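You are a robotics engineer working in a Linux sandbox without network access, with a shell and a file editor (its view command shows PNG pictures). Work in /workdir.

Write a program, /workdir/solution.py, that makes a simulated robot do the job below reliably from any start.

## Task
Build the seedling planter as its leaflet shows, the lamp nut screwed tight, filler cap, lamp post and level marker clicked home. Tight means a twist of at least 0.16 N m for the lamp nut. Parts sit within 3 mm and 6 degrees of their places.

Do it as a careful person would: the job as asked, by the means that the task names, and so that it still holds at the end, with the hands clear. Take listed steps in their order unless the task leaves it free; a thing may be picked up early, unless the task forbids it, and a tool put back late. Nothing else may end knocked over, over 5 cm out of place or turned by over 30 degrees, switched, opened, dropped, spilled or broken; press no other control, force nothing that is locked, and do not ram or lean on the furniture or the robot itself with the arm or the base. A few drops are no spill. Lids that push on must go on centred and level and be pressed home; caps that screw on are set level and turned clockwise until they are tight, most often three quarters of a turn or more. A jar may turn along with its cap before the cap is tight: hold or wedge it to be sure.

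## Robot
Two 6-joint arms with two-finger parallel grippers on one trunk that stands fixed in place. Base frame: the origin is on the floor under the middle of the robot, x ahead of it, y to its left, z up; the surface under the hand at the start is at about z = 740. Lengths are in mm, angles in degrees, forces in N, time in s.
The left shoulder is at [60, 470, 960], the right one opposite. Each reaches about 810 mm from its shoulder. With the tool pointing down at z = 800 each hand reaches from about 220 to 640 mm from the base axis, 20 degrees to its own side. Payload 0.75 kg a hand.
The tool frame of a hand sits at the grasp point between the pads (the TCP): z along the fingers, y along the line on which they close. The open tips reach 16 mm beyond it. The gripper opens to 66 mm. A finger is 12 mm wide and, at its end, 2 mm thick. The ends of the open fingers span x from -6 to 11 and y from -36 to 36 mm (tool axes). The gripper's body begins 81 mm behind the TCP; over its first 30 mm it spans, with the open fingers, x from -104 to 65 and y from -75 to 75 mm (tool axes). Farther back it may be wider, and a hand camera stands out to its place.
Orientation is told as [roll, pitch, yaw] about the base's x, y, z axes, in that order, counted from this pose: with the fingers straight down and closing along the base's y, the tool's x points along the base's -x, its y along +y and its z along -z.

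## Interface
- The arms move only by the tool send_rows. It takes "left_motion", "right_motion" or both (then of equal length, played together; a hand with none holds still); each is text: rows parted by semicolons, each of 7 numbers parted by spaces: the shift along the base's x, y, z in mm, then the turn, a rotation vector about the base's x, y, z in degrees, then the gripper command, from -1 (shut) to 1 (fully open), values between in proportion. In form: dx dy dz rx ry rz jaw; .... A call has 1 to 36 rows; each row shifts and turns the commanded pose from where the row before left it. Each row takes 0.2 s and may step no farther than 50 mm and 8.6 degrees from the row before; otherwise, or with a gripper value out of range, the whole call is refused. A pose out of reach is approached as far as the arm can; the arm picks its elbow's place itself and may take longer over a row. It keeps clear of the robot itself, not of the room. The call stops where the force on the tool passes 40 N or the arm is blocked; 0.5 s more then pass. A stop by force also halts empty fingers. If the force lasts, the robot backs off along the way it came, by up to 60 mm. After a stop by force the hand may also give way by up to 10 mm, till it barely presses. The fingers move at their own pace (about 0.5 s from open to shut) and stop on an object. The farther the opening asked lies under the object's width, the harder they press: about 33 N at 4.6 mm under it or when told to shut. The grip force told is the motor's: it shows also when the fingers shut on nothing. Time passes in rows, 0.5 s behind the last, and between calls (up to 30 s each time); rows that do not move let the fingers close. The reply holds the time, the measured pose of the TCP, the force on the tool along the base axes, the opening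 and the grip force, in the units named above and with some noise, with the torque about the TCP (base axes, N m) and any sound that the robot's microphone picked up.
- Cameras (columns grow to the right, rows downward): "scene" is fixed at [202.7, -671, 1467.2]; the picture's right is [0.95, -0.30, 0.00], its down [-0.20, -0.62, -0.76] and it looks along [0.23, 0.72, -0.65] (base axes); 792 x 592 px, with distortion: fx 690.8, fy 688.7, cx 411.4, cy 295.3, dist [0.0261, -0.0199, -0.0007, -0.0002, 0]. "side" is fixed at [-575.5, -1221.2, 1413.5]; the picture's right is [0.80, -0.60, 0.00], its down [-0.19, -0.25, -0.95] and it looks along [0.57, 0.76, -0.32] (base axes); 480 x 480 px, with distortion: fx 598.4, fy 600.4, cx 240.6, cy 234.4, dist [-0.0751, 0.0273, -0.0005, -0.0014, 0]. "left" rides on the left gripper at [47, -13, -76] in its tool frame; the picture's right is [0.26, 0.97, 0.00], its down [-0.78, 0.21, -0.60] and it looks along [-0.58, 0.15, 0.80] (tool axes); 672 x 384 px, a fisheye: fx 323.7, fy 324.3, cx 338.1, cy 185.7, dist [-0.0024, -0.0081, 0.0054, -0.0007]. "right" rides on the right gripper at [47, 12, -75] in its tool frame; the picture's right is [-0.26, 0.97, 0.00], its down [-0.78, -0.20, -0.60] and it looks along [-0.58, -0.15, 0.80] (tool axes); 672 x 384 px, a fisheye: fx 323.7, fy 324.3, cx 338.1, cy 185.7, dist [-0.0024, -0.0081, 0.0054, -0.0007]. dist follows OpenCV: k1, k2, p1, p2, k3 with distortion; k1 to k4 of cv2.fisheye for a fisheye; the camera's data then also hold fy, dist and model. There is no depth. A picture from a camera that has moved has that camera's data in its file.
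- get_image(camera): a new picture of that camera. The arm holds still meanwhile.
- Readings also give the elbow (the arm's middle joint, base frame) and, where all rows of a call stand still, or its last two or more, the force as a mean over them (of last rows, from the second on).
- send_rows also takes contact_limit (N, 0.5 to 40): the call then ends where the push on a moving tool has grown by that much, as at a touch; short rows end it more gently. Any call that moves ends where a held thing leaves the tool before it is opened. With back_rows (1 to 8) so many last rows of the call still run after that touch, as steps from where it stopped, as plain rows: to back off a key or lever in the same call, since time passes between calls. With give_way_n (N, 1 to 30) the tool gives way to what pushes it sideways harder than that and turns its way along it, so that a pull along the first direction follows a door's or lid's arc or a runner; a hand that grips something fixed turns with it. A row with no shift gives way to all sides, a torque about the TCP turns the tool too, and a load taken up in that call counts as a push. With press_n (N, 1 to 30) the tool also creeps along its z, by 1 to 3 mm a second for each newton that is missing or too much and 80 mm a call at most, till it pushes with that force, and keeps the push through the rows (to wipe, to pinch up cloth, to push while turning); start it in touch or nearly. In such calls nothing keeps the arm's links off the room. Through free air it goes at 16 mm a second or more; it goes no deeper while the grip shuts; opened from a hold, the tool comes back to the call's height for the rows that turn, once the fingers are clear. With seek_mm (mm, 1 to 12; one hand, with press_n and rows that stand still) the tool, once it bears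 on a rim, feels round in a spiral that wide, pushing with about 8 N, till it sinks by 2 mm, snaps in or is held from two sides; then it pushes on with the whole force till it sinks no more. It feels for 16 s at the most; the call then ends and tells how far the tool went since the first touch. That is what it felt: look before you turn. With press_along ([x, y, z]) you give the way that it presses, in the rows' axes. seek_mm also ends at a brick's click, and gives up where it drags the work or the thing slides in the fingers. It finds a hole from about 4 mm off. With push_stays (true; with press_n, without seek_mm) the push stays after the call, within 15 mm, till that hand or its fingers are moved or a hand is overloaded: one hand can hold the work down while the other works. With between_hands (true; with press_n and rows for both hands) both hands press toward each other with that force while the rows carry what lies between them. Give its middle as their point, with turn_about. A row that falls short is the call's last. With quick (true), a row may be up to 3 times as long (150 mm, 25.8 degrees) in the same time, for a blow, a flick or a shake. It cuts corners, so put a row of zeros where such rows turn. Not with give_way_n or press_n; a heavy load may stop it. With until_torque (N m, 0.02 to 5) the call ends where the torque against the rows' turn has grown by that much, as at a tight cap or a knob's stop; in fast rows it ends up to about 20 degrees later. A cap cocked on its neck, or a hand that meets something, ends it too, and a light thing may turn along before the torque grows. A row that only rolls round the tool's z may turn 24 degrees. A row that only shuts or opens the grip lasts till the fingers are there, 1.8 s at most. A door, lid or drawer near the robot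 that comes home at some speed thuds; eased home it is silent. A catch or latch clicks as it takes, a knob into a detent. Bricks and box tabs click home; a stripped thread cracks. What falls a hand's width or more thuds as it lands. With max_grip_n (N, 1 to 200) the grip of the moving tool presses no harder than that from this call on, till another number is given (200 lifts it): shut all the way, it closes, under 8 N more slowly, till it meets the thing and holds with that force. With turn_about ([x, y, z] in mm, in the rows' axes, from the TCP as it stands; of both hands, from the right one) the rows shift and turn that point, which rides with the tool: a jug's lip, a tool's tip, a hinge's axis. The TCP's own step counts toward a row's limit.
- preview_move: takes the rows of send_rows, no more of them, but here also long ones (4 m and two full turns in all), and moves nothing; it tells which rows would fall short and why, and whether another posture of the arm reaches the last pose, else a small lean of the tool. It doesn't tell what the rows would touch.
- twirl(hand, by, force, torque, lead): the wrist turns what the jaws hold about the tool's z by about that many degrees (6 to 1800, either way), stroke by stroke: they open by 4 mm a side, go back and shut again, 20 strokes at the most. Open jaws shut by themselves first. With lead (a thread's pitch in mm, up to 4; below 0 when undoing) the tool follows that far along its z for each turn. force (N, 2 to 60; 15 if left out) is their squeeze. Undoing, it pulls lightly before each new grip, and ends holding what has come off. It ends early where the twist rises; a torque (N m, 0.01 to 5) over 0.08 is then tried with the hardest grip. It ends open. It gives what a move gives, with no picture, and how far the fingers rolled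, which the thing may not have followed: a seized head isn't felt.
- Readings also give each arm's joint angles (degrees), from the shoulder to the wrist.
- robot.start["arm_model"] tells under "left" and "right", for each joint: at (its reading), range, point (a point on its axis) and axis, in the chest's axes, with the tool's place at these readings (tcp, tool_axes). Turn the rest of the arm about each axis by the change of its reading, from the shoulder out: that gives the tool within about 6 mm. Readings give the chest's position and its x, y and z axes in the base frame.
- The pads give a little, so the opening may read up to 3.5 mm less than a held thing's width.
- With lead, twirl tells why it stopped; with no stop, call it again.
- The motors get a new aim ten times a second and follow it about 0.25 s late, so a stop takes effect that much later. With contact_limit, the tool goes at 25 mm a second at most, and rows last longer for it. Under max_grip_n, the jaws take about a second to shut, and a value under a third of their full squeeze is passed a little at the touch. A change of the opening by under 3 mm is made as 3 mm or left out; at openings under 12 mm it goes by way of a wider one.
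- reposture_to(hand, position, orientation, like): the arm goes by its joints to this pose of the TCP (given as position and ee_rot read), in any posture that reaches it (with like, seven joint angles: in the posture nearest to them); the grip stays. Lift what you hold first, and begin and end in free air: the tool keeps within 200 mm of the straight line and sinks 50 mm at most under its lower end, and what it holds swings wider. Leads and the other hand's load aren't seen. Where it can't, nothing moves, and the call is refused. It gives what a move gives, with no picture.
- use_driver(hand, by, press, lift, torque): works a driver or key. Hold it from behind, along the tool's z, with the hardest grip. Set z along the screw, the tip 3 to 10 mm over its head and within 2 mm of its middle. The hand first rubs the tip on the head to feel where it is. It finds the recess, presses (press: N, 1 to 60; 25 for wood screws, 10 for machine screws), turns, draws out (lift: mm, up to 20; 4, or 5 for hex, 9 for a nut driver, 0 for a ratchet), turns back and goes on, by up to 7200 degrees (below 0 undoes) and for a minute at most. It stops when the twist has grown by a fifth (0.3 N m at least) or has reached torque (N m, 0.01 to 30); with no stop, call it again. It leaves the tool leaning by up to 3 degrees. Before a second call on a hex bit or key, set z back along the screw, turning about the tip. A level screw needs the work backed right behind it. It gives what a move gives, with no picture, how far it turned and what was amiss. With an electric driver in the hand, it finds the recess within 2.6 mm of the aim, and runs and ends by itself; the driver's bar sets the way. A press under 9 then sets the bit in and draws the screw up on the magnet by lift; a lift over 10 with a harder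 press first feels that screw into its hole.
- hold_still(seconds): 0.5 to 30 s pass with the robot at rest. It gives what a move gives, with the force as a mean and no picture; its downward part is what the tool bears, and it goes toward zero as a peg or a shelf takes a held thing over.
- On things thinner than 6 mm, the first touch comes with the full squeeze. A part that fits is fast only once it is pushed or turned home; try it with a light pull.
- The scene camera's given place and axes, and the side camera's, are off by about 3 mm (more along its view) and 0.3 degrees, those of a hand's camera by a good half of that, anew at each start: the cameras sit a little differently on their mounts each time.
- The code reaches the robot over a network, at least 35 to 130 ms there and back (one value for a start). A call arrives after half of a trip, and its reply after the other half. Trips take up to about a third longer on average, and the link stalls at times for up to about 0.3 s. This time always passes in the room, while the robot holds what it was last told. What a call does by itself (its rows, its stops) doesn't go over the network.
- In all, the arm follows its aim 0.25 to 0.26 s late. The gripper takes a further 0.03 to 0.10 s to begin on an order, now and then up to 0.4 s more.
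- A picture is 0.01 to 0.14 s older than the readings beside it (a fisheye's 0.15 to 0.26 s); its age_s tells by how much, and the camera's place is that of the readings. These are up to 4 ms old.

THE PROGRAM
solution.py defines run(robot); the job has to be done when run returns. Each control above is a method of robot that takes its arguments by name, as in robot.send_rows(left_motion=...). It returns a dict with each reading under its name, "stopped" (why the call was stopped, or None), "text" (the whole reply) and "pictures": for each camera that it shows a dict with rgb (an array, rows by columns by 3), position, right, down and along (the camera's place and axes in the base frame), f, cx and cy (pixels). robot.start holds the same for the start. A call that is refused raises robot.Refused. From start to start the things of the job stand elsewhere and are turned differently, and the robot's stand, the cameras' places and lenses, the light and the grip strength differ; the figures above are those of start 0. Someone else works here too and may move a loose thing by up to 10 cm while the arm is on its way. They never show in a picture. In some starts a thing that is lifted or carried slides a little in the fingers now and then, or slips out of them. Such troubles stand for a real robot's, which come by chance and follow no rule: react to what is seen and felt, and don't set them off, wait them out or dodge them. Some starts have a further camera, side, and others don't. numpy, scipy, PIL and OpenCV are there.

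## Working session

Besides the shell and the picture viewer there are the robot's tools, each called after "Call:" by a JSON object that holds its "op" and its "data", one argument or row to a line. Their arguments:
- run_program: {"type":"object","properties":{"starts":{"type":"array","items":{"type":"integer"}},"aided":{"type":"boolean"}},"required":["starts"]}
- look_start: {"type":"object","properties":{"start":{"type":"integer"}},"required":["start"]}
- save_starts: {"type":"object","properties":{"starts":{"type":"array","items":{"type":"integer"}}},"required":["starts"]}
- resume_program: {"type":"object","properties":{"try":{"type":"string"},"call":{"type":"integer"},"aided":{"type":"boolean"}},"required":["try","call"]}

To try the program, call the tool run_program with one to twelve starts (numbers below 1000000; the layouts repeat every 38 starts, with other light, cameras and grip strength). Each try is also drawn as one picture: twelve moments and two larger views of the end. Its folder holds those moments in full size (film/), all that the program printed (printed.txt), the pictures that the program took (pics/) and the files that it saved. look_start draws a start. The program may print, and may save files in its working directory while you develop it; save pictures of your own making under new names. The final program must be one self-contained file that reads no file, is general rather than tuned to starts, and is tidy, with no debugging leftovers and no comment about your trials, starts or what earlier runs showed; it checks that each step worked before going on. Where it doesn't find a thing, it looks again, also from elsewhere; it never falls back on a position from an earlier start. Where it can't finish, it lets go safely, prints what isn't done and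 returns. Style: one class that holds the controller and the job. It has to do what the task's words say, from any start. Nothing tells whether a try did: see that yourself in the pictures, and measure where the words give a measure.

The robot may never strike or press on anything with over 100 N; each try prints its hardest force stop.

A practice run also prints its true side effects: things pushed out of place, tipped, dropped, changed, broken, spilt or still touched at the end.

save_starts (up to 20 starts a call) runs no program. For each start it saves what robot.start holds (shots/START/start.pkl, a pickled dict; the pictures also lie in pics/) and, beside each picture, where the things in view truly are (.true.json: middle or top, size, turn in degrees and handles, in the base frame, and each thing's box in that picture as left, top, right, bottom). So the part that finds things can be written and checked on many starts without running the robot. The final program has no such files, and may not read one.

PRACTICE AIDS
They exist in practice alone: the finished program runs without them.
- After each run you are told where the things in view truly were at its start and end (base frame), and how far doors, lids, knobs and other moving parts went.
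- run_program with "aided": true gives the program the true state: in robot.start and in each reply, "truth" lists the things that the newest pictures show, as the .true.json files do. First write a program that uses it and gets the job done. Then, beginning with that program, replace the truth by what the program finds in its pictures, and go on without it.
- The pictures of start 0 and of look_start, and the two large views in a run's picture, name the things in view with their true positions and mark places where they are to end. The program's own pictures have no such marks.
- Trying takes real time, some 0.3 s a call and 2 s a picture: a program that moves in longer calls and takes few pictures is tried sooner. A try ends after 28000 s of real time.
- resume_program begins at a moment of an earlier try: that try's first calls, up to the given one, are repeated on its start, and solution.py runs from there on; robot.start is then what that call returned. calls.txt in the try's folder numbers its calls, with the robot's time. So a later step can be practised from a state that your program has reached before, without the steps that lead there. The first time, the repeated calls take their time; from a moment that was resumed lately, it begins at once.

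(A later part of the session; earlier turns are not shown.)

```bash
cd /workdir && cat src/4_class.py
```

```text
class Trouble(Exception):
    """A step did not work."""


class Builder:
    """The controller and the job."""

    def __init__(self, robot):
        self.robot = robot
        self.x, self.P = np.zeros(0), np.zeros((0, 0))
        self.hands = [self.new_hand(name) for name in MOUNTS]
        self.things = [self.new_thing(name, kind) for name, kind in KINDS.items() for _ in range(kind.count)]
        self.fixtures = list(SURROUNDINGS)
        self.floor, self.snaps, self.workplace = 960, 0, None
        self.read(robot.start)
        for hand in self.hands:
            self.reckon_aim(hand)
            hand.looked = hand.q

    def new_hand(self, name):
        """An arm's state. Its errors are: joint offsets, their sag under weight, the base's shift, and a local rest."""
        start = self.robot.start
        points = np.add(start['arm_model'][name]['point'], start['chest position'])
        errors = np.r_[np.array([0.5, 1, 1, 1.5, 3, 2.5]) * DEGREE, np.array([0, 0.06, 0.06, 0.3, 0.3, 0]) * DEGREE,
                       7, 5, 4, LOCAL_ERROR]
        return Bag(name=name, shoulder=np.r_[points[0, :2], points[1, 2]], slot=self.new_states(errors),
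                   mount=MOUNTS[name], tables=[], opening=66.0, held=None, holds=[], out=True, stopped=None, side=np.zeros(6),
                   lag=np.r_[-300 * COMPLIANCE, FRICTION, np.zeros(13)],
                   lag_doubt=np.diag(np.r_[120 * COMPLIANCE, 0.3 * FRICTION, LOCAL_LAG, np.zeros(7)] ** 2))

    def new_thing(self, name, kind):
        """A thing's state. It is at base in its parent's frame; on the table it has no parent, and one of its rests."""
        return Bag(name=name, kind=kind, model=kind.model, slot=self.new_states(np.zeros(6)), parent=None, base=None,
                   rest=STANDING, known=False, lost=False, seen=False, done=False)

    def all(self, name):
        return [thing for thing in self.things if thing.name == name]

    def the(self, name):
        return self.all(name)[0]

    # ------------------------------------------------------------ driving

    def read(self, reply):
        self.snaps += 'snap' in (reply.get('heard') or '')
        for hand in self.hands:
            R = Rotation.from_euler('xyz', reply[hand.name + '_ee_rot'], degrees=True).as_matrix() * [-1, 1, -1]
            hand.q = backward(hand.shoulder, frame(reply[hand.name + '_position'], R))
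            hand.gap = reply[hand.name + '_finger_gap']
            hand.twist = -R[:, 2] @ reply[hand.name + '_ft_torque']

    def lag_terms(self, hand, q, side):
        """What the joints trail their aims by, term by term: the arm's weight, friction, a local rest, and the load."""
        tool, points, axes = forward(hand.shoulder, q)
        load = COMPLIANCE * torques(points, axes, tool[:3, 3], UP)
        return np.c_[np.diag(weight_on_joints(hand.shoulder, q)), np.diag(side), np.eye(6), load, np.zeros((6, 6))]

    def aim_for(self, hand, q, side):
        return q + self.lag_terms(hand, q, side) @ hand.lag

    def reckon_aim(self, hand):
        """Takes the commanded pose from the readings, as is needed whenever the robot itself has set it."""
        hand.aim = forward(hand.shoulder, self.aim_for(hand, hand.q, np.zeros(6)))[0]
        hand.lag_doubt[19:] = hand.lag_doubt[:, 19:] = 0
        hand.lag_doubt[19:, 19:] = np.diag(np.repeat([7, 0.8 * DEGREE], 3) ** 2)

    def note_load(self, hand, weight):
        hand.lag[18] = weight
        hand.lag_doubt[18] = hand.lag_doubt[:, 18] = 0
        hand.lag_doubt[18, 18] = (weight / 2) ** 2

    def learn_lag(self, hand, moved, way):
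        """Refines the lag's terms, and the commanded pose, by where the moved joints have come to rest."""
        kept = np.ones(25)
        kept[12:18] = math.exp(-way / 0.3 - 0.02)
        hand.lag *= kept
        hand.lag_doubt *= np.outer(kept, kept)
        hand.lag_doubt[6:18, 6:18] += np.diag(np.r_[0.06 * FRICTION, LOCAL_LAG] ** 2) * (1 - kept[12] ** 2)
        tool, points, axes = forward(hand.shoulder, hand.q)
        by_pose = np.linalg.inv(np.c_[np.cross(axes, tool[:3, 3] - points), axes @ tool[:3, :3]].T)[moved]
        H = np.c_[self.lag_terms(hand, hand.q, hand.side)[moved, :19], -by_pose]
        noise = by_pose @ np.diag(np.repeat([0.2, 0.15 * DEGREE], 3) ** 2) @ by_pose.T + np.eye(len(H)) * (0.02 * DEGREE) ** 2
        gain = hand.lag_doubt @ H.T @ np.linalg.inv(H @ hand.lag_doubt @ H.T + noise)
        hand.lag += gain @ (backward(hand.shoulder, hand.aim) - self.aim_for(hand, hand.q, hand.side))[moved]
        hand.lag_doubt -= gain @ H @ hand.lag_doubt
        hand.aim = frame(hand.lag[19:22]) @ hand.aim @ frame(R=turn(hand.lag[22:]))
        hand.lag[19:] = 0

    def send(self, hand, aims, row_turn=8.5, **options):
        """Sends the commanded pose through these joint angles. Returns whether all rows ran."""
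        rows = []
        for aim in aims:
            goal = forward(hand.shoulder, aim)[0]
            step = np.r_[goal[:3, 3] - hand.aim[:3, 3], hand.aim[:3, :3] @ difference(hand.aim, goal)[3:] / DEGREE]
            n = int(max(norm(step[:3]) / 49, norm(step[3:]) / row_turn)) + 1
            rows += [' '.join('%.4f' % v for v in (*step / n, hand.opening / 33 - 1))] * n
            hand.aim = goal
        for i in range(0, len(rows), 36):
            reply = self.robot.send_rows(**{hand.name + '_motion': ';'.join(rows[i:i + 36])}, **options)
            self.read(reply)
            hand.stopped = reply['stopped']
            whole = not reply['stopped'] and 'out of reach' not in reply['text']
            if not whole:
                self.reckon_aim(hand)
            self.check_hold(hand)
            if not whole:
                return False
        return True

    def check_hold(self, hand):
        if hand.held and hand.gap < 2:
            thing, hand.held = hand.held, None
            self.note_load(hand, 0)
            self.lose(thing)
            raise Trouble('the %s slipped out' % thing.name)

    def drive(self, hand, path, free=True):
        """Moves along a path of joint angles, a row each, with each joint's aim ahead of it by its lag."""
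        start, at, aims = hand.q, hand.q, []
        for q in path:
            moves = abs(q - at) > 0.025 * DEGREE
            side = np.where(moves, np.sign(q - at), hand.side)
            if not aims and (side != hand.side).any():
                aims.append(self.aim_for(hand, at, side))
            hand.side, at = side, np.where(moves, q, at)
            aims.append(self.aim_for(hand, at, side))
        whole = self.send(hand, aims + aims[-1:])
        if free and hand.stopped:
            raise Trouble('the %s hand has met something' % hand.name)
        if whole and free and (at != start).any():
            self.learn_lag(hand, at != start, norm(at - start))
        return whole

    def glide(self, hand, goal, step=12.0, free=True):
        """Moves the tool straight to a true pose, step mm a row, and slower at the end."""
        start = self.pose(hand)
        way = difference(start, goal)
        n = int(max(norm(way[:3]), 150 * norm(way[3:])) / step) + 1
        shares = np.r_[np.arange(1, n) / n, 1 - 0.3 / n, 1] if n > 1 else [1]
        return self.drive(hand, [self.joints(hand, start @ nudge(way * share)) for share in shares], free)

    def settle(self, hand, goal, point, tolerance):
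        """Brings the tool to a true pose until its point is within tolerance, sideways, of where it should be."""
        for _ in range(4):
            here = self.pose(hand)
            miss = apply(goal, point) - apply(here, point)
            if norm(miss * [1, 1, 0.3]) < tolerance and norm(difference(here, goal)[3:]) < (0.3 + tolerance) * DEGREE:
                break
            self.glide(hand, goal)

    def roll(self, hand, angle, **options):
        """Rolls the tool to that angle of its last joint; the other joints are aimed at the middle of their friction."""
        if hand.side[:5].any():
            hand.side = np.zeros(6)
            self.send(hand, [self.aim_for(hand, hand.q, hand.side)])
        aim = backward(hand.shoulder, hand.aim)
        aims = np.linspace(aim, np.r_[aim[:5], angle], int(abs(angle - aim[5]) / (20 * DEGREE)) + 2)
        self.send(hand, [*aims[1:], aims[-1]], 24, **options)

    def grip(self, hand, opening, squeeze=200):
        hand.opening = opening
        self.send(hand, [backward(hand.shoulder, hand.aim)] * 3, max_grip_n=squeeze)

    # ------------------------------------------------------------ where things are

    def new_states(self, spreads):
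        n = len(self.x)
        self.x, self.P = np.r_[self.x, 0 * spreads], block_diag(self.P, np.diag(spreads ** 2))
        return slice(n, len(self.x))

    def locate(self, node):
        """The true pose of a hand or thing, and how the filter's states nudge it in the base frame."""
        if node is None:
            return np.eye(4), np.zeros((6, len(self.x)))
        x = self.x[node.slot]
        if hasattr(node, 'shoulder'):
            sag = weight_on_joints(node.shoulder, node.q)
            T, points, axes = forward(node.shoulder + x[12:15], node.q + x[:6] + sag * x[6:12])
            T, twists = T @ nudge(x[15:]), np.c_[np.cross(points, axes), axes].T
            J = np.zeros((6, len(self.x)))
            J[:, node.slot] = np.c_[twists, twists * sag, np.eye(6, 3), adjoint(T)]
        else:
            T, J = self.locate(node.parent)
            T = T @ node.base @ nudge(x)
            J[:, node.slot] += adjoint(T)
        return T, J

    def pose(self, node):
        return self.locate(node)[0]

    def joints(self, hand, tool):
        """The readings at which the tool truly has this pose."""
        x = self.x[hand.slot]
        q = backward(hand.shoulder + x[12:15], tool @ inverse(nudge(x[15:]))) - x[:6]
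        return q - weight_on_joints(hand.shoulder, q) * x[6:12]

    def put(self, thing, parent, base, spreads, rest=STANDING):
        """Notes that a thing is at base in its parent's frame, to within spreads (mm, degrees)."""
        thing.parent, thing.base, thing.rest, thing.known = parent, base, rest, True
        thing.model = thing.kind.standing if parent is None and rest is STANDING and not thing.lost else thing.kind.model
        self.x[thing.slot] = self.P[thing.slot] = self.P[:, thing.slot] = 0
        self.loosen(thing, spreads)

    def ground(self, thing, pose):
        """How high above the table a lost thing would rest at a place: there it may be in the trough or on the deck."""
        trough, deck = self.the('trough'), self.the('deck')
        if not thing.lost or thing.model.size > 100 or (abs(difference(self.pose(trough), pose)[:2]) > (145, 60)).any():
            return 0
        return 66.5 if deck.done else 6

    def put_on_table(self, thing, pose, rest, shift, yaw):
        """Notes that a thing rests below pose, to within a shift and a yaw. Above the table it may lean on something."""
        place = pose @ inverse(rest)
        level, turns = self.ground(thing, place), thing.kind.fold < 24 or lean_of(rest) > 1
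        self.put(thing, None, upright(*place[:2, 3], TABLE + level, yaw_of(place)) @ rest,
                 [shift, shift, *((4, 8, 8) if level else (0.3, 0.1, 0.1)), yaw * turns], rest)

    def lose(self, thing):
        """Notes that a thing has gone from where it was put, and may have fallen over."""
        thing.lost = True
        self.put_on_table(thing, self.pose(thing), STANDING, 20, 0)
        thing.known = False

    def loosen(self, thing, spreads):
        """Adds doubt to a thing's pose: in its upright axes, but for a held thing in the tool's, about the pinch."""
        about = inverse(thing.base) @ frame(PINCH) if hasattr(thing.parent, 'shoulder') else inverse(thing.rest)
        A = adjoint(about) * np.array(spreads) * [1, 1, 1, DEGREE, DEGREE, DEGREE]
        self.P[thing.slot, thing.slot] += A @ A.T

    def relative(self, hand, thing):
        """A thing's pose in a hand camera's frame, and how the filter's states nudge it."""
        (tool, by_hand), (T, by_thing) = self.locate(hand), self.locate(thing)
        return inverse(tool @ hand.mount) @ T, adjoint(inverse(T)) @ (by_thing - by_hand)

    def absorb(self, hand, thing, found):
        """Updates the filter with a fit."""
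        centred = adjoint(frame(thing.model.middle))
        floor = centred @ np.diag(FIT_ERROR ** 2) @ centred.T
        prior = self.x
        for _ in range(3):
            pose, J = self.relative(hand, thing)
            gain = self.P @ J.T @ np.linalg.inv(np.eye(6) + found.weights @ (J @ self.P @ J.T + floor))
            self.x = prior + gain @ (found.pull + found.weights @ (difference(pose, found.pose) + J @ (self.x - prior)))
        self.P = self.P - gain @ found.weights @ J @ self.P
        self.P = (self.P + self.P.T) / 2

    # ------------------------------------------------------------ looking

    def photograph(self, hand):
        data = self.robot.get_image(camera=hand.name)['pictures'][hand.name]
        pic = picture(data, hand.mount, hand.gap)
        usual = np.median(hand.tables, 0) if hand.tables else np.array([4.8, -0.32, 0.03])
        table = table_colour(pic, usual, 0.05 if hand.tables else 0.22)
        if table is not None:
            hand.tables.append(table)
            usual = np.r_[table[0], np.median(hand.tables, 0)[1:]]
        develop(pic, usual)
        return pic

    def match(self, pic, hand, thing):
        """Fits a thing's model to a picture, from where the filter expects it."""
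        pose, J = self.relative(hand, thing)
        middle = apply(pose, thing.model.middle)
        if norm(middle) > 520 + thing.model.size or middle[2] < -thing.model.size:
            return None
        others = []
        for other in self.things:
            if other.known and other is not thing:
                place = self.relative(hand, other)[0]
                there = apply(place, other.model.middle)
                if norm(unit(there) - unit(middle)) < other.model.size / norm(there) + thing.model.size / norm(middle):
                    others.append((other.model, place))
        return fit(pic, thing.model, pose, J @ self.P @ J.T, others)

    def refit(self, pic, hand, thing, spreads, swings=(0,)):
        """Fits a thing where it should be, or else wherever within spreads it is plainly seen to have slid or swung to."""
        base, best = thing.base, (self.match(pic, hand, thing), thing.base, self.P.copy())
        self.loosen(thing, spreads)
        for swing in swings:
            score, hits = (best[0].score, best[0].support * best[0].count) if best[0] else (0, 0)
            if score > thing.kind.sure + 0.15 * (swing == 0):
                break
            thing.base = frame(PINCH, turn((0, swing * DEGREE, 0))) @ frame(-PINCH) @ base
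            found = self.match(pic, hand, thing)
            if (found and found.score > max(0.9 * thing.kind.sure, score + 0.15) and found.contrast > 0.3 * thing.kind.sure
                    and found.support * found.count > max(15, 1.15 * hits)):
                best = found, thing.base, self.P
        found, thing.base, self.P = best
        if found and found.score > 0.15 + 0.3 * thing.kind.sure:
            self.absorb(hand, thing, found)
            thing.seen = True

    def follow_held(self, pic, hand, thing):
        """A held thing is where it was in an earlier picture that shows it at the same pixels; else it is fitted anew."""
        now = grain(pic)
        for before, base in hand.holds:
            if unmoved(before, now):
                self.put(thing, hand, base, [0.3, 0.2, 0.4, 0.3, 0.5, 0.3])
                thing.seen = True
                return
        self.loosen(thing, [1, 0.2, 1.5, 0.4, 1.5, 0.4])
        self.refit(pic, hand, thing, [4, 0.5, 5, 1, 8, 1], (0, 20, -20, 40, -40))
        if thing.seen:
            shown = silhouette(pic, thing.model, self.relative(hand, thing)[0]) & pic.free
            hand.holds.append((now * shown[..., None], thing.base @ nudge(self.x[thing.slot])))

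    def follow_lying(self, pic, hand, thing, wanted):
        """Fits a thing on the table; one that ought to show well and doesn't is no longer known."""
        self.loosen(thing, [0.3, 0.3, 0.02, 0.01, 0.01, 0.1])
        found = self.match(pic, hand, thing)
        if found is None:
            return
        plain_view = found.share > 0.8 and not wanted
        if found.score > (thing.kind.sure - 0.15 if plain_view else 0.25 + 0.35 * thing.kind.sure):
            self.absorb(hand, thing, found)
            thing.seen = True
        elif found.score < 0.5 * thing.kind.sure and found.share > 0.5 and norm(found.pose[:3, 3]) < 380:
            thing.known = False

    def look(self, hand, *wanted):
        """Takes a picture, follows the wanted things and those on the table, and seeks the missing ones.

        Returns whether all wanted things were seen.
        """
        pic = self.photograph(hand)
        local = slice(hand.slot.stop - 6, hand.slot.stop)
        kept = math.exp(-norm(hand.q - hand.looked) / 0.5 - 0.02)
        hand.looked = hand.q
        self.x[local] *= kept
        self.P[local] *= kept
        self.P[:, local] *= kept
        self.P[local, local] += np.diag(LOCAL_ERROR ** 2) * (1 - kept ** 2)
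        for thing in self.things:
            thing.seen = False
        for thing in wanted:
            if thing is hand.held:
                self.follow_held(pic, hand, thing)
            elif thing.parent:
                self.refit(pic, hand, thing, [3, 3, 5, 6, 6, 3 * (thing.kind.fold < 24)])
            elif thing.known:
                self.follow_lying(pic, hand, thing, True)
        for thing in self.things:
            if thing.known and not thing.parent and all(thing is not other for other in wanted):
                self.follow_lying(pic, hand, thing, False)
        for thing in self.things:
            if not thing.known:
                self.discover(pic, hand, thing)
        return all(thing.seen for thing in wanted)

    def discover(self, pic, hand, thing):
        """Seeks a thing among the pixels that no known thing explains; one that was lost, in and on the trough too."""
        places = []
        for level in {0, self.ground(thing, self.pose(self.the('trough'))) if thing.lost else 0}:
            unknown = pic.free.copy()
            for other in self.things:
                if other.known and not (level and other.name in ('trough', 'deck')):
                    unknown &= ~silhouette(pic, other.model, self.relative(hand, other)[0])
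            for rest in [STANDING, *thing.kind.fallen * thing.lost]:
                fold = 1 if lean_of(rest) > 1 else thing.kind.fold
                model = thing.kind.standing if rest is STANDING else thing.kind.model
                yaws = [0] if fold == 24 else np.arange(0, 360 / fold, 22.5 if model.size < 60 else 6 if thing.lost else 12)
                rests = [upright(0, 0, TABLE + level, yaw) @ rest for yaw in yaws]
                places += [(guess, rest) for guess in guesses(pic, self.pose(hand) @ hand.mount, model, rests, unknown)
                           if self.ground(thing, guess @ inverse(rest)) == level]
        self.try_places(pic, hand, thing, places)

    def try_places(self, pic, hand, thing, places, share=0.6):
        """Fits a thing from each of these (pose, rest) on the table, and takes the best fit that is sure and shows that share of it."""
        last, best = (thing.base, thing.rest, thing.model), None
        for pose, rest in places:
            self.put_on_table(thing, pose, rest, 8, 8)
            found = self.match(pic, hand, thing)
            if found and found.score > (best[0].score if best else thing.kind.sure) and found.share > share and found.count > 20:
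                best = found, pose, rest
        thing.known, (thing.base, thing.rest, thing.model) = False, last
        if best:
            self.put_on_table(thing, *best[1:], 20, 15)
            self.absorb(hand, thing, best[0])
            thing.seen = True
```

```bash
cd /workdir && cat src/5_plan.py src/3_models.py
```

```text
    # ------------------------------------------------------------ planning

    def obstacles(self, *but):
        """All that stands about, but for these things."""
        return self.fixtures + [obstacle(t.model, self.pose(t)) for t in self.things
                                if t.base is not None and all(t is not b for b in but)]

    def clearance(self, balls, obstacles):
        """The least distance from these balls (base frame) to the obstacles, up to 30 mm."""
        P, radius, least = balls[:, :3], balls[:, 3], 30.0
        for model, to_model, middle in obstacles:
            near = norm(P - middle) - radius < model.size + least
            if near.any():
                least = min(least, (distance(model.parts, apply(to_model, P[near])) - radius[near]).min())
        return least

    def room(self, hand, tool, balls, obstacles):
        """How clear of the table and the obstacles the forearm and these balls (tool's frame) are."""
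        points = forward(hand.shoulder, backward(hand.shoulder, tool))[1]
        balls = np.vstack([np.c_[apply(tool, balls[:, :3]), balls[:, 3]],
                           np.c_[np.linspace(points[2], points[3], 7), np.full(7, 45)]])
        return min(self.clearance(balls, obstacles), (balls[:, 2] - balls[:, 3]).min() - TABLE)

    def strain(self, hand, *tools):
        """A cost for how near to its limits the arm is at these poses of the tool."""
        worst = 0
        for tool in tools:
            q = backward(hand.shoulder + self.x[hand.slot][12:15], tool) - self.x[hand.slot][:6]
            if (q < LIMITS[0]).any() or (q > LIMITS[1]).any():
                return np.inf
            q = q / DEGREE
            worst = max(worst, (max(-42 - q[2], 0) / 18) ** 2 + (max(32 - q[4], 0) / 15) ** 2 + (q[3] / 70) ** 2
                        + (max(abs(q[5]) - 150, 0) / 25) ** 2 + (max(q[1] - 58, 0) / 10) ** 2)
        return worst

    def grip_room(self, hand, tool, width, picking, obstacles):
        """How clear the hand is where it picks up or lets go a thing of that width, and on its way from there."""
        opening = min(width + (PICK_SPARE if picking else PLACE_SPARE), 66)
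        balls = hand_balls(opening)
        balls[:, 3] -= 6 * (balls[:, 2] > 0)
        least = self.room(hand, tool, balls, obstacles)
        if least >= 1:
            wide = hand_balls(66 if picking else opening)
            least = min(least, self.room(hand, backed(tool, HOVER / 2), balls, obstacles),
                        *(self.room(hand, lifted(backed(tool, HOVER), rise), wide, obstacles) for rise in (0, 45, 90)))
        return least

    def plan(self, thing, start, goal, how, ignored=None):
        """The best way to carry a thing from start to goal: its cost, the hand, the grasp and the thing's spin at the goal."""
        obstacles, turns, options = self.obstacles(thing, ignored), np.arange(0, 360, 360 // thing.kind.fold), []
        for hand, (rank, (point, yaws, width)), tilt in itertools.product(self.hands, enumerate(thing.kind.grips), how.tilts):
            picks, places = {}, {}
            for yaw in yaws:
                tool = start @ grasp(point, yaw, tilt, how.pinch)
                picks[yaw] = self.strain(hand, tool, backed(tool, HOVER), lifted(tool, 40)) + awkwardness(tool) / 3
            for yaw in np.unique(np.add.outer(yaws, turns) % 360):
                tool = goal @ grasp(point, yaw, tilt, how.pinch)
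                places[yaw] = self.strain(hand, tool, lifted(tool, how.entry + 16)) + awkwardness(tool)
            for yaw, spin in itertools.product(yaws, turns):
                cost = picks[yaw] + places[(yaw + spin) % 360] + rank
                if cost < np.inf:
                    options.append((cost + abs(wrap(yaw_of(goal) + spin - yaw_of(start))) / 600,
                                    hand, point, width, tilt, yaw, spin))
        best, rooms = Bag(cost=np.inf), {}
        for cost, hand, point, width, tilt, yaw, spin in sorted(options, key=lambda option: option[0]):
            if cost > best.cost:
                break
            for picking, pose, angle in ((True, start, yaw), (False, lifted(goal, thing.kind.drop), (yaw + spin) % 360)):
                key = picking, hand.name, point, width, tilt, angle
                if key not in rooms:
                    rooms[key] = self.grip_room(hand, pose @ grasp(point, angle, tilt, how.pinch), width, picking, obstacles)
                cost += np.inf if rooms[key] < 1 else (max(8 - rooms[key], 0) / 4) ** 2
            if cost < best.cost:
                best = Bag(cost=cost, hand=hand, grasp=grasp(point, yaw, tilt, how.pinch), spin=upright(0, 0, 0, spin),
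                           width=width)
        return best

    def free_seats(self, thing, kept_clear=()):
        """Poses on the table, well apart from each other and from all else, for a thing to be set down at; the near first."""
        start, obstacles, given = self.pose(thing), self.obstacles(thing) + list(kept_clear), []
        turns = range(0, 360, 45) if thing.model.size > 60 else [0]
        for spot in sorted(PARKING_SPOTS, key=lambda spot: norm(spot - start[:2, 3]) + spot[0]):
            if all(norm(spot - other) > 45 for other in given):
                for seat in (upright(*spot, yaw=yaw_of(start) + angle) @ thing.kind.parked for angle in turns):
                    if self.clearance(points_of(thing.model, seat, 10), obstacles) >= 30:
                        given.append(spot)
                        yield seat

    def raised(self, hand, tool, height):
        """The tool's pose lifted to at least that height, and drawn in as far as the arm's reach asks."""
        tool = lifted(tool, max(height - tool[2, 3], 0))
        inward = unit((hand.shoulder - tool[:3, 3]) * [1, 1, 0])
        for _ in range(40):
            if backward(hand.shoulder, tool)[2] > -58 * DEGREE or height == 0:
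                break
            tool = frame(6 * inward) @ tool
        return tool

    def travel(self, hand, goal):
        """Takes the tool to a true pose, no higher than is needed to pass over what stands between."""
        for other in self.hands:
            if other is not hand and other.out:
                self.rest(other)
        hand.out = True
        start, obstacles = self.pose(hand), self.obstacles(hand.held)
        balls = hand_balls(max(hand.opening, hand.gap))
        if hand.held:
            balls = np.vstack([balls, points_of(hand.held.model, inverse(start) @ self.pose(hand.held))])
        ends = [self.room(hand, tool, balls, obstacles) for tool in (start, goal)]
        offset = self.joints(hand, goal) - backward(hand.shoulder, goal)
        best = None
        for height in [0, *np.arange(min(start[2, 3], goal[2, 3]) + 25, 1130, 25)]:
            over = [self.raised(hand, tool, height) for tool in (start, goal)]
            path = [backward(hand.shoulder, tool) for tool in straight(start, over[0])]
            across = [backward(hand.shoulder, tool) for tool in over]
            path += list(np.linspace(*across, int(abs(across[1] - across[0]) @ [35, 35, 25, 10, 12, 8]) + 2))
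            path += [backward(hand.shoulder, tool) for tool in straight(over[1], goal)]
            if np.min(np.array(path)[:, 4]) < 8 * DEGREE:
                continue
            spare = np.inf
            for q in path:
                tool = forward(hand.shoulder, q)[0]
                need = min(16, *(room - 1 + 0.1 * norm(tool[:3, 3] - end[:3, 3]) for room, end in zip(ends, (start, goal))))
                spare = min(spare, self.room(hand, tool, balls, obstacles) - need)
                if best and spare < best[0]:
                    break
            if best is None or spare > best[0]:
                best = spare, path
            if spare >= 0:
                break
        if best is None or best[0] < -10:
            raise Trouble('no free way for the %s hand' % hand.name)
        path = np.array(best[1])
        path += np.linspace(hand.q - path[0], offset, len(path))
        self.drive(hand, paced(hand.shoulder, path))

    def rest(self, hand):
        """Takes a hand out of the other's way."""
        others_out = [other.out for other in self.hands]
        for other in self.hands:
            other.out = False
        self.travel(hand, frame(hand.shoulder * [1, 0.9, 0] + [230, 0, 990]) @ pointing(0, 0))
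        for other, out in zip(self.hands, others_out):
            other.out = out and other is not hand

    def view(self, hand, point, distance=300, avoid=()):
        """Takes a hand to where its camera sees a point well, from another side than the directions in avoid."""
        obstacles, balls, here, options = self.obstacles(hand.held), hand_balls(66), hand.q, []
        for yaw, tilt, far in itertools.product(range(-180, 180, 20), (-15, 0, 15, 30), (1, 1.2, 1.45)):
            tool = pointing(yaw, tilt)
            sight = tool[:3, :3] @ unit(np.array([-0.42 if hand.held is None else -0.25, 0, 1]))
            tool[:3, 3] = point - far * distance * sight - tool[:3, :3] @ hand.mount[:3, 3]
            cost = self.strain(hand, tool)
            if cost < np.inf:
                cost += 4 * (far - 1) + norm(backward(hand.shoulder, tool) - here) / 2 + (tilt / 40) ** 2
                options.append((cost + sum(4 * math.exp(-(norm(sight - s) / 0.35) ** 2) for s in avoid), tool, sight))
        for _, tool, sight in sorted(options, key=lambda option: option[0]):
            if self.room(hand, tool, balls, obstacles) > 25 + 40 * bool(hand.held) and tool[2, 3] > self.floor:
                self.travel(hand, tool)
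                return sight
        return None

# ---------------------------------------------------------------- the kit

WORK_AREA = np.array([(235, -490), (860, 650)])
HOLES = [(x, -22) for x in (-105, -35, 35, 105)]
STEM, NECK, FENCE, SOCKET = (105, 30), (-105, 30), (-45, 28.2), (0, 78.2)


def on_side(foot, top):
    """The pose of a thing that lies on two points (radius, height) of its profile."""
    slope = math.atan2(top[0] - foot[0], top[1] - foot[1])
    return frame((-top[1] / 2, 0, foot[0] * math.cos(slope) - foot[1] * math.sin(slope)), turn((0, math.pi / 2 - slope, 0)))


def kind(parts, grips, fold=24, count=1, drop=0, sure=1.0, fallen=(), squeeze=200, holder=()):
    """A kind of part: it looks the same fold times in a turn, and a fit that scores sure is taken to be it.

    Its grips, the best first, are (pinch point, the tool's possible yaws, width); they press with no more than squeeze.
    It is let go drop above its seat. One that has a holder stands only in that, and is otherwise laid down.
    """
    return Bag(model=shape(*parts), standing=shape(*holder, *parts), grips=grips, fold=fold, count=count, drop=drop, sure=sure,
               fallen=fallen, squeeze=squeeze, parked=fallen[0] if holder else STANDING)


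ANY, ALONG, ACROSS = range(0, 360, 15), (0, 180), (90, 270)
STANDING = np.eye(4)
HOLDER = block('wood', (21.7, 21.7), (0, 30))
KINDS = {
    'trough': kind([lathe('green', [(10.1, 0, 4.5), (10.7, 62, 2.4)], core=(134.1, 49.1)),
                    block('green', (17.7, 19.5), (0, 62), (0, 76.5)),
                    lathe(None, [(5.7, 6), (5.7, 62, 2.4)], core=(134.1, 49.1)), block(None, (8.3, 8.3), (20, 62), SOCKET),
                    block('black', (19.15, 15.1), (6, 12.5), FENCE), block(None, (17.95, 13.9), (6, 12.5), FENCE),
                    rod('black', 17.6, (6, 16), STEM), rod(None, 16.5, (6, 16), STEM)],
                   [((142.3, -10, 48), ACROSS, 6), ((-112, -57.3, 48), ALONG, 6), ((0, -57.3, 48), ALONG, 6)], fold=1, sure=1.1),
    'deck': kind([block('white', (145, 59.2), (7, 10.5)), block('white', (26, 6), (8, 33.5), (0, 19.8), 1.5),
                  rod('white', 13.3, (9, 22.7), NECK), rod(None, 10.2, (7, 22.7), NECK), rod(None, 5.2, (7, 10.5), STEM),
                  *[rod(None, 17.4, (7, 10.5), at) for at in HOLES]], [((0, 19.8, 20), ALONG, 12)], fold=1, sure=1.1),
    'head': kind([block('white', (11, 40), (0, 18.3), (0, -50)), block('white', (13.9, 13.9), (0, 22.3)),
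                  block(None, (8.3, 8.3), (0, 22.3)), block('white', (124.8, 23), (0, 18.3), (0, -100), 3.8)],
                 [((0, 0, 11), [270], 28), ((0, 0, 11), [90], 28)], fold=1, sure=1.1),
    'post': kind([block('steel', (7.95, 7.95), (5, 175)), block('black', (11.6, 11.6), (149.7, 155)),
                  rod('steel', 2.9, (174, 190), bevel=0.5)], [((0, 0, 164), ALONG + ACROSS, 16)], fold=4, sure=0.85,
                 fallen=[on_side((7.95, 5), (11.6, 149.7))], holder=[HOLDER]),
    'pump': kind([block('black', (17, 13), (0, 24.6), bevel=1.5), rod('blue', 6.9, (24.6, 50), bevel=1)],
                 [((0, 0, 18), ACROSS, 34), ((0, 0, 18), ALONG, 26), ((0, 0, 37), ANY, 14)], fold=2,
                 fallen=[on_side((17, 0), (17, 25)), on_side((13, 0), (13, 25)) @ upright(0, 0, 0, 90)]),
    'pot': kind([lathe('black', [(14, 0), (17.2, 32)]), rod('black', 20.1, (32, 41), bevel=0.3),
                 lathe(None, [(12, 3), (14.7, 41)])], [((0, 0, 37), ANY, 40)], count=4, drop=4,
                fallen=[on_side((14, 0), (20.1, 32))]),
    'plug': kind([lathe('brown', [(11.5, 0), (14.6, 50)])], [((0, 0, 43), ANY, 29)], count=4, drop=5,
                 fallen=[on_side((11.5, 0), (14.6, 50))]),
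    'dome': kind([lathe('clear', [(23, 0), (21.6, 41, 8.5)])], [((0, 0, 24), ANY, 45), ((0, 0, 30), ANY, 45)], count=4,
                 sure=0.6, squeeze=10, fallen=[on_side((23, 0), (21.9, 33))]),
    'float': kind([rod('white', 15, (0, 18.5), bevel=1), lathe('white', [(4.05, 18.5), (4.05, 83), (2.7, 85)])],
                  [((0, 0, 34), ANY, 8), ((0, 0, 60), ANY, 8)],
                  fallen=[on_side((15, 0), (15, 18)), on_side((15, 18), (4, 83))]),
    'cap': kind([rod('blue', 16.4, (0, 15.7), bevel=1)], [((0, 0, 9.5), ANY, 33)]),
    'nut': kind([lathe('black', [(14.7, 0, 2), (14.7, 16.5, 0.5)])], [((0, 0, 9.5), ANY, 29)], sure=0.85),
    'marker': kind([lathe('red', [(8, 0), (8, 11), (5, 15)])], [((0, 0, 8), ANY, 16)], fallen=[on_side((8, 0), (8, 11))]),
}
ELBOW_ROOM = shape(rod('black', 90, (0, 50)))
LEAFLET = kind([block('white', (150, 212), (-4, 1), (150, 0))], [], fold=1, sure=0.8)
LEAFLET_SLOPE = frame(R=turn((0, -60 * DEGREE, 0)))
# Kept clear of: the robot's stand, the wall, and the part of the table to the right of the kit.
SURROUNDINGS = [obstacle(shape(block('black', half, (0, height))), upright(*at)) for at, half, height in (
    ((23, 0), (160, 700), 95), ((550, 760), (500, 100), 600), ((600, -680), (400, 200), 45))]
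WORKPLACES = [upright(x, y, yaw=180) for x, y in ((392, 20), (392, 8), (384, 32), (376, 44), (370, 56))]
PINCH = np.array([4, 0, 11.0])
TILTS = (0, 10, -10, 20, -20, 30, -30, 38, -38, 45, -45, 52, -52)


def fitting(parent, seat, entry, reach=0, lean=0, slack=2, force=0, shake=0, play=5, tilts=TILTS, pinch=PINCH):
    """How a part goes in: its seat on its parent, how high above it they first meet, and the push that clicks it home.

    It enters leaning by so many degrees, with slack between its leading side and the wall there. That side is reach
    from its axis, below 0 where it goes over a peg. It is shaken down with that force, and may then still lean by play.
    The tool holds it at its point pinch, by one of the tilts.
    """
    return Bag(parent=parent, seat=frame(seat), entry=entry, reach=reach, lean=lean * DEGREE, slack=slack * bool(lean),
               force=force, shake=shake, play=play * DEGREE, tilts=tilts, pinch=pinch)


# The leaflet's steps, in its order.
FITTINGS = {
    'pump': [fitting('trough', (*FENCE, 6), 6.5, 21, 7)],
    'float': [fitting('trough', (*STEM, 6), 10, 15, 7)],
    'deck': [fitting('trough', (0, 0, 56), 28, shake=2, play=1.4)],
    'marker': [fitting('deck', (*STEM, 26.5), 8.5, force=22)],
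    'cap': [fitting('deck', (*NECK, 11), 11.7, -16, 7, force=22)],
    'pot': [fitting('deck', (*at, -21.5), 32) for at in HOLES[::-1]],
    'plug': [fitting('deck', (*at, -19.5), 39) for at in HOLES[::-1]],
    'dome': [fitting('deck', (*at, 10.5), 9, -23, 6) for at in HOLES[::-1]],
    'post': [fitting('trough', (*SOCKET, 26.5), 30.5, 11, 8, 4, force=22, tilts=(0, -38, -45, -52))],
    'head': [fitting('post', (0, 0, 155), 20, -11, 8, 3)],
    'nut': [fitting('post', (0, 0, 182.6), 7.4, tilts=(0,), pinch=np.array([1, 0, 11.0]))],
}
SETTING_DOWN = fitting(None, (0, 0, 0), 24, tilts=TILTS + (48, -48, 58, -58))
STROKE, TIGHT = 148 * DEGREE, 0.3
EASY = 6


def towed(start, point, marks):
    """The poses that the trough slides through as a point of it is drawn from mark to mark."""
    route = [start]
    for mark in marks:
        at = apply(route[-1], point)[:2]
        arm, step = at - route[-1][:2, 3], mark - at
        T = upright(0, 0, yaw=yaw_of(route[-1]) + (arm[0] * step[1] - arm[1] * step[0]) / (125 ** 2 + arm @ arm) / DEGREE)
        route.append(frame(np.r_[mark - apply(T, point)[:2], 0]) @ T)
    return route


# ---------------------------------------------------------------- an arm

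UPPER_ARM, FOREARM, WRIST = np.array([59.6, 0, 300]), 300.0, 199.8
FLANGE = np.array([[0, 0, 1], [0, 1, 0], [-1, 0, 0.0]])
LIMITS = np.array([(-160, -98, -64, -168, 10, -170), (160, 68.5, 82, 168, 120, 170)]) * DEGREE
COMPLIANCE = np.array([0.27, 0.43, 0.3, 2.0, 0.9, 1.0]) * DEGREE / 1000
FRICTION = np.array([0.13, 1.1, 0.5, 0.2, 0.22, 0.18]) * DEGREE
LOCAL_LAG = np.array([0.04, 0.12, 0.12, 0.08, 0.1, 0.06]) * DEGREE


def forward(shoulder, q):
    """The tool's pose at the joint angles q, and a point on each joint's axis with its direction."""
    upper = turn((0, 0, q[0])) @ turn((0, q[1], 0))
    fore = upper @ turn((0, q[2], 0)) @ turn((q[3], 0, 0))
    hand = fore @ turn((0, q[4], 0)) @ turn((q[5], 0, 0))
    elbow = shoulder + upper @ UPPER_ARM
    wrist = elbow + FOREARM * fore[:, 0]
    return (frame(wrist + WRIST * hand[:, 0], hand @ FLANGE), np.array([shoulder, shoulder, elbow, wrist, wrist, wrist]),
            np.array([UP, upper[:, 1], upper[:, 1], fore[:, 0], fore[:, 1], hand[:, 0]]))


def backward(shoulder, tool):
    """The joint angles of a tool's pose, elbow up; a stretched arm if it is out of reach."""
    x, y, z = tool[:3, 3] - WRIST * tool[:3, 2] - shoulder
    span, upper = math.hypot(x, y, z), math.hypot(*UPPER_ARM)
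    bend = math.acos(max(-1, min(1, (span ** 2 - upper ** 2 - FOREARM ** 2) / (2 * upper * FOREARM))))
    rise = math.atan2(z, math.hypot(x, y)) + math.atan2(FOREARM * math.sin(bend), upper + FOREARM * math.cos(bend))
    crank, swing = math.atan2(UPPER_ARM[2], UPPER_ARM[0]), math.atan2(y, x)
    M = turn((0, rise - bend, 0)) @ turn((0, 0, -swing)) @ tool[:3, :3] @ FLANGE.T
    return np.array([swing, crank - rise, bend - crank, math.atan2(M[1, 0], -M[2, 0]),
                     math.acos(max(-1, min(1, M[0, 0]))), math.atan2(M[0, 1], M[0, 2])])


def torques(points, axes, at, force):
    """The joints' torques (N mm) from a force at a point of the tool."""
    return (axes * np.cross(at - points, force)).sum(1)


def weight_on_joints(shoulder, q):
    """About what the arm's own weight puts on each joint, in N m."""
    tool, points, axes = forward(shoulder, q)
    masses = [(tool[:3, 3] - 110 * tool[:3, 2], 6), (points[3], 3), (points[2], 2)]
    return sum(torques(points, axes, at, -0.008 * UP) * (np.arange(6) < joints) for at, joints in masses)


def lattice(x, y, z, radius):
    """Balls of a radius at all combinations of these coordinates."""
    return np.array([(*p, radius) for p in itertools.product(x, y, z)], float)


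def hand_balls(opening):
    """Balls (x, y, z, radius) in the tool's frame that stand for the hand with its cameras."""
    finger = [lattice(np.linspace(*x, 3), y, [z], radius) for x, y, z, radius in (
        ((-1, 9), (0, 2.4), 16, 0), ((-4, 10.5), (0.8, 5.7), 8, 0.5), ((-7, 12), (1.6, 9), 0, 1),
        ((-11, 15), (2.6, 13), -10, 1), ((-15, 18), (3.5, 17), -20, 1.5), ((-21, 22), (6, 15, 23.5), -35, 2),
        ((-26, 30), (8, 17, 25), -50, 3), ((-20, 20), (30, 40), -59, 4))]
    finger = np.vstack(finger) + [0, opening / 2, 0, 0]
    return np.vstack([finger, finger * [1, -1, 1, 1], lattice((-18, 0, 18), np.linspace(-71, 71, 11), [-89], 8),
                      lattice((28, 45, 62), (-18, 0, 18), (-75, -90), 10),
                      lattice((-35, -55, -75, -96), (-15, 15), (-108, -134), 12),
                      lattice([0], [0], (-125, -150, -175, -200), 42)])


def grasp(point, yaw, tilt, pinch=PINCH):
    """The tool's pose in a thing's frame when it pinches that point."""
    return frame(point) @ pointing(yaw, tilt) @ frame(-pinch)


def points_of(model, pose, radius=0):
    """Some points of a model's edges and flanks at a pose, as balls."""
    P = np.vstack([model.P, model.flanks[:, [0, 1, 3]]])
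    P = apply(pose, P[::len(P) // 200 + 1])
    return np.c_[P, np.full(len(P), radius)]


def lifted(T, rise):
    return frame((0, 0, rise)) @ T


def backed(tool, way):
    return tool @ frame((0, 0, -way))


def awkwardness(tool):
    """A cost for a tilted tool, and for a camera that looks at the fingertips from low down."""
    sight = tool[:3, :3] @ unit(PINCH - MOUNT[:3, 3] * [1, 0, 1])
    return ((180 - lean_of(tool)) / 35) ** 2 + (max(math.acos(-sight[2]) / DEGREE - 42, 0) / 20) ** 2


def straight(start, goal):
    way = difference(start, goal)
    return [start @ nudge(way * share) for share in np.linspace(0, 1, int(norm(way[:3]) / 12) + 2)]


def paced(shoulder, path, fastest=42):
    """The rows along a path of joint angles: slow at both ends, and within a row's limits between."""
    tools = [forward(shoulder, q)[0] for q in path]
    steps = np.array([difference(a, b) for a, b in zip(tools, tools[1:])])
    way = np.r_[0, np.cumsum(np.maximum(norm(steps[:, :3]), 310 * norm(steps[:, 3:])) + 1e-6)]
    marks = [0]
    while marks[-1] < way[-1]:
        marks.append(marks[-1] + min(fastest, 10 + 0.8 * marks[-1], 2.5 + 0.5 * (way[-1] - marks[-1])))
    return np.array([np.interp(marks[1:], way, joint) for joint in path.T]).T


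HOVER, PICK_SPARE, PLACE_SPARE = 50, 18, 9
# What the arm's error model leaves over, and the least error of a fit.
LOCAL_ERROR = np.array([0.6, 0.6, 0.6, 0.12 * DEGREE, 0.12 * DEGREE, 0.12 * DEGREE])
FIT_ERROR = np.array([0.15, 0.15, 0.2, 0.15 * DEGREE, 0.15 * DEGREE, 0.1 * DEGREE])
SURVEY = [[(450, 90), (570, 70), (540, 280), (690, 430), (430, 450)], [(450, -40), (570, -30), (540, -210), (690, -320), (420, -330)]]
SEARCH_SPOTS = np.array([(x, y) for y in (60, 260, 480, -140, -340) for x in (340, 520, 700)])
PARKING_SPOTS = np.array([(x, y) for x in range(262, 600, 20) for y in range(-420, 560, 20)])
```

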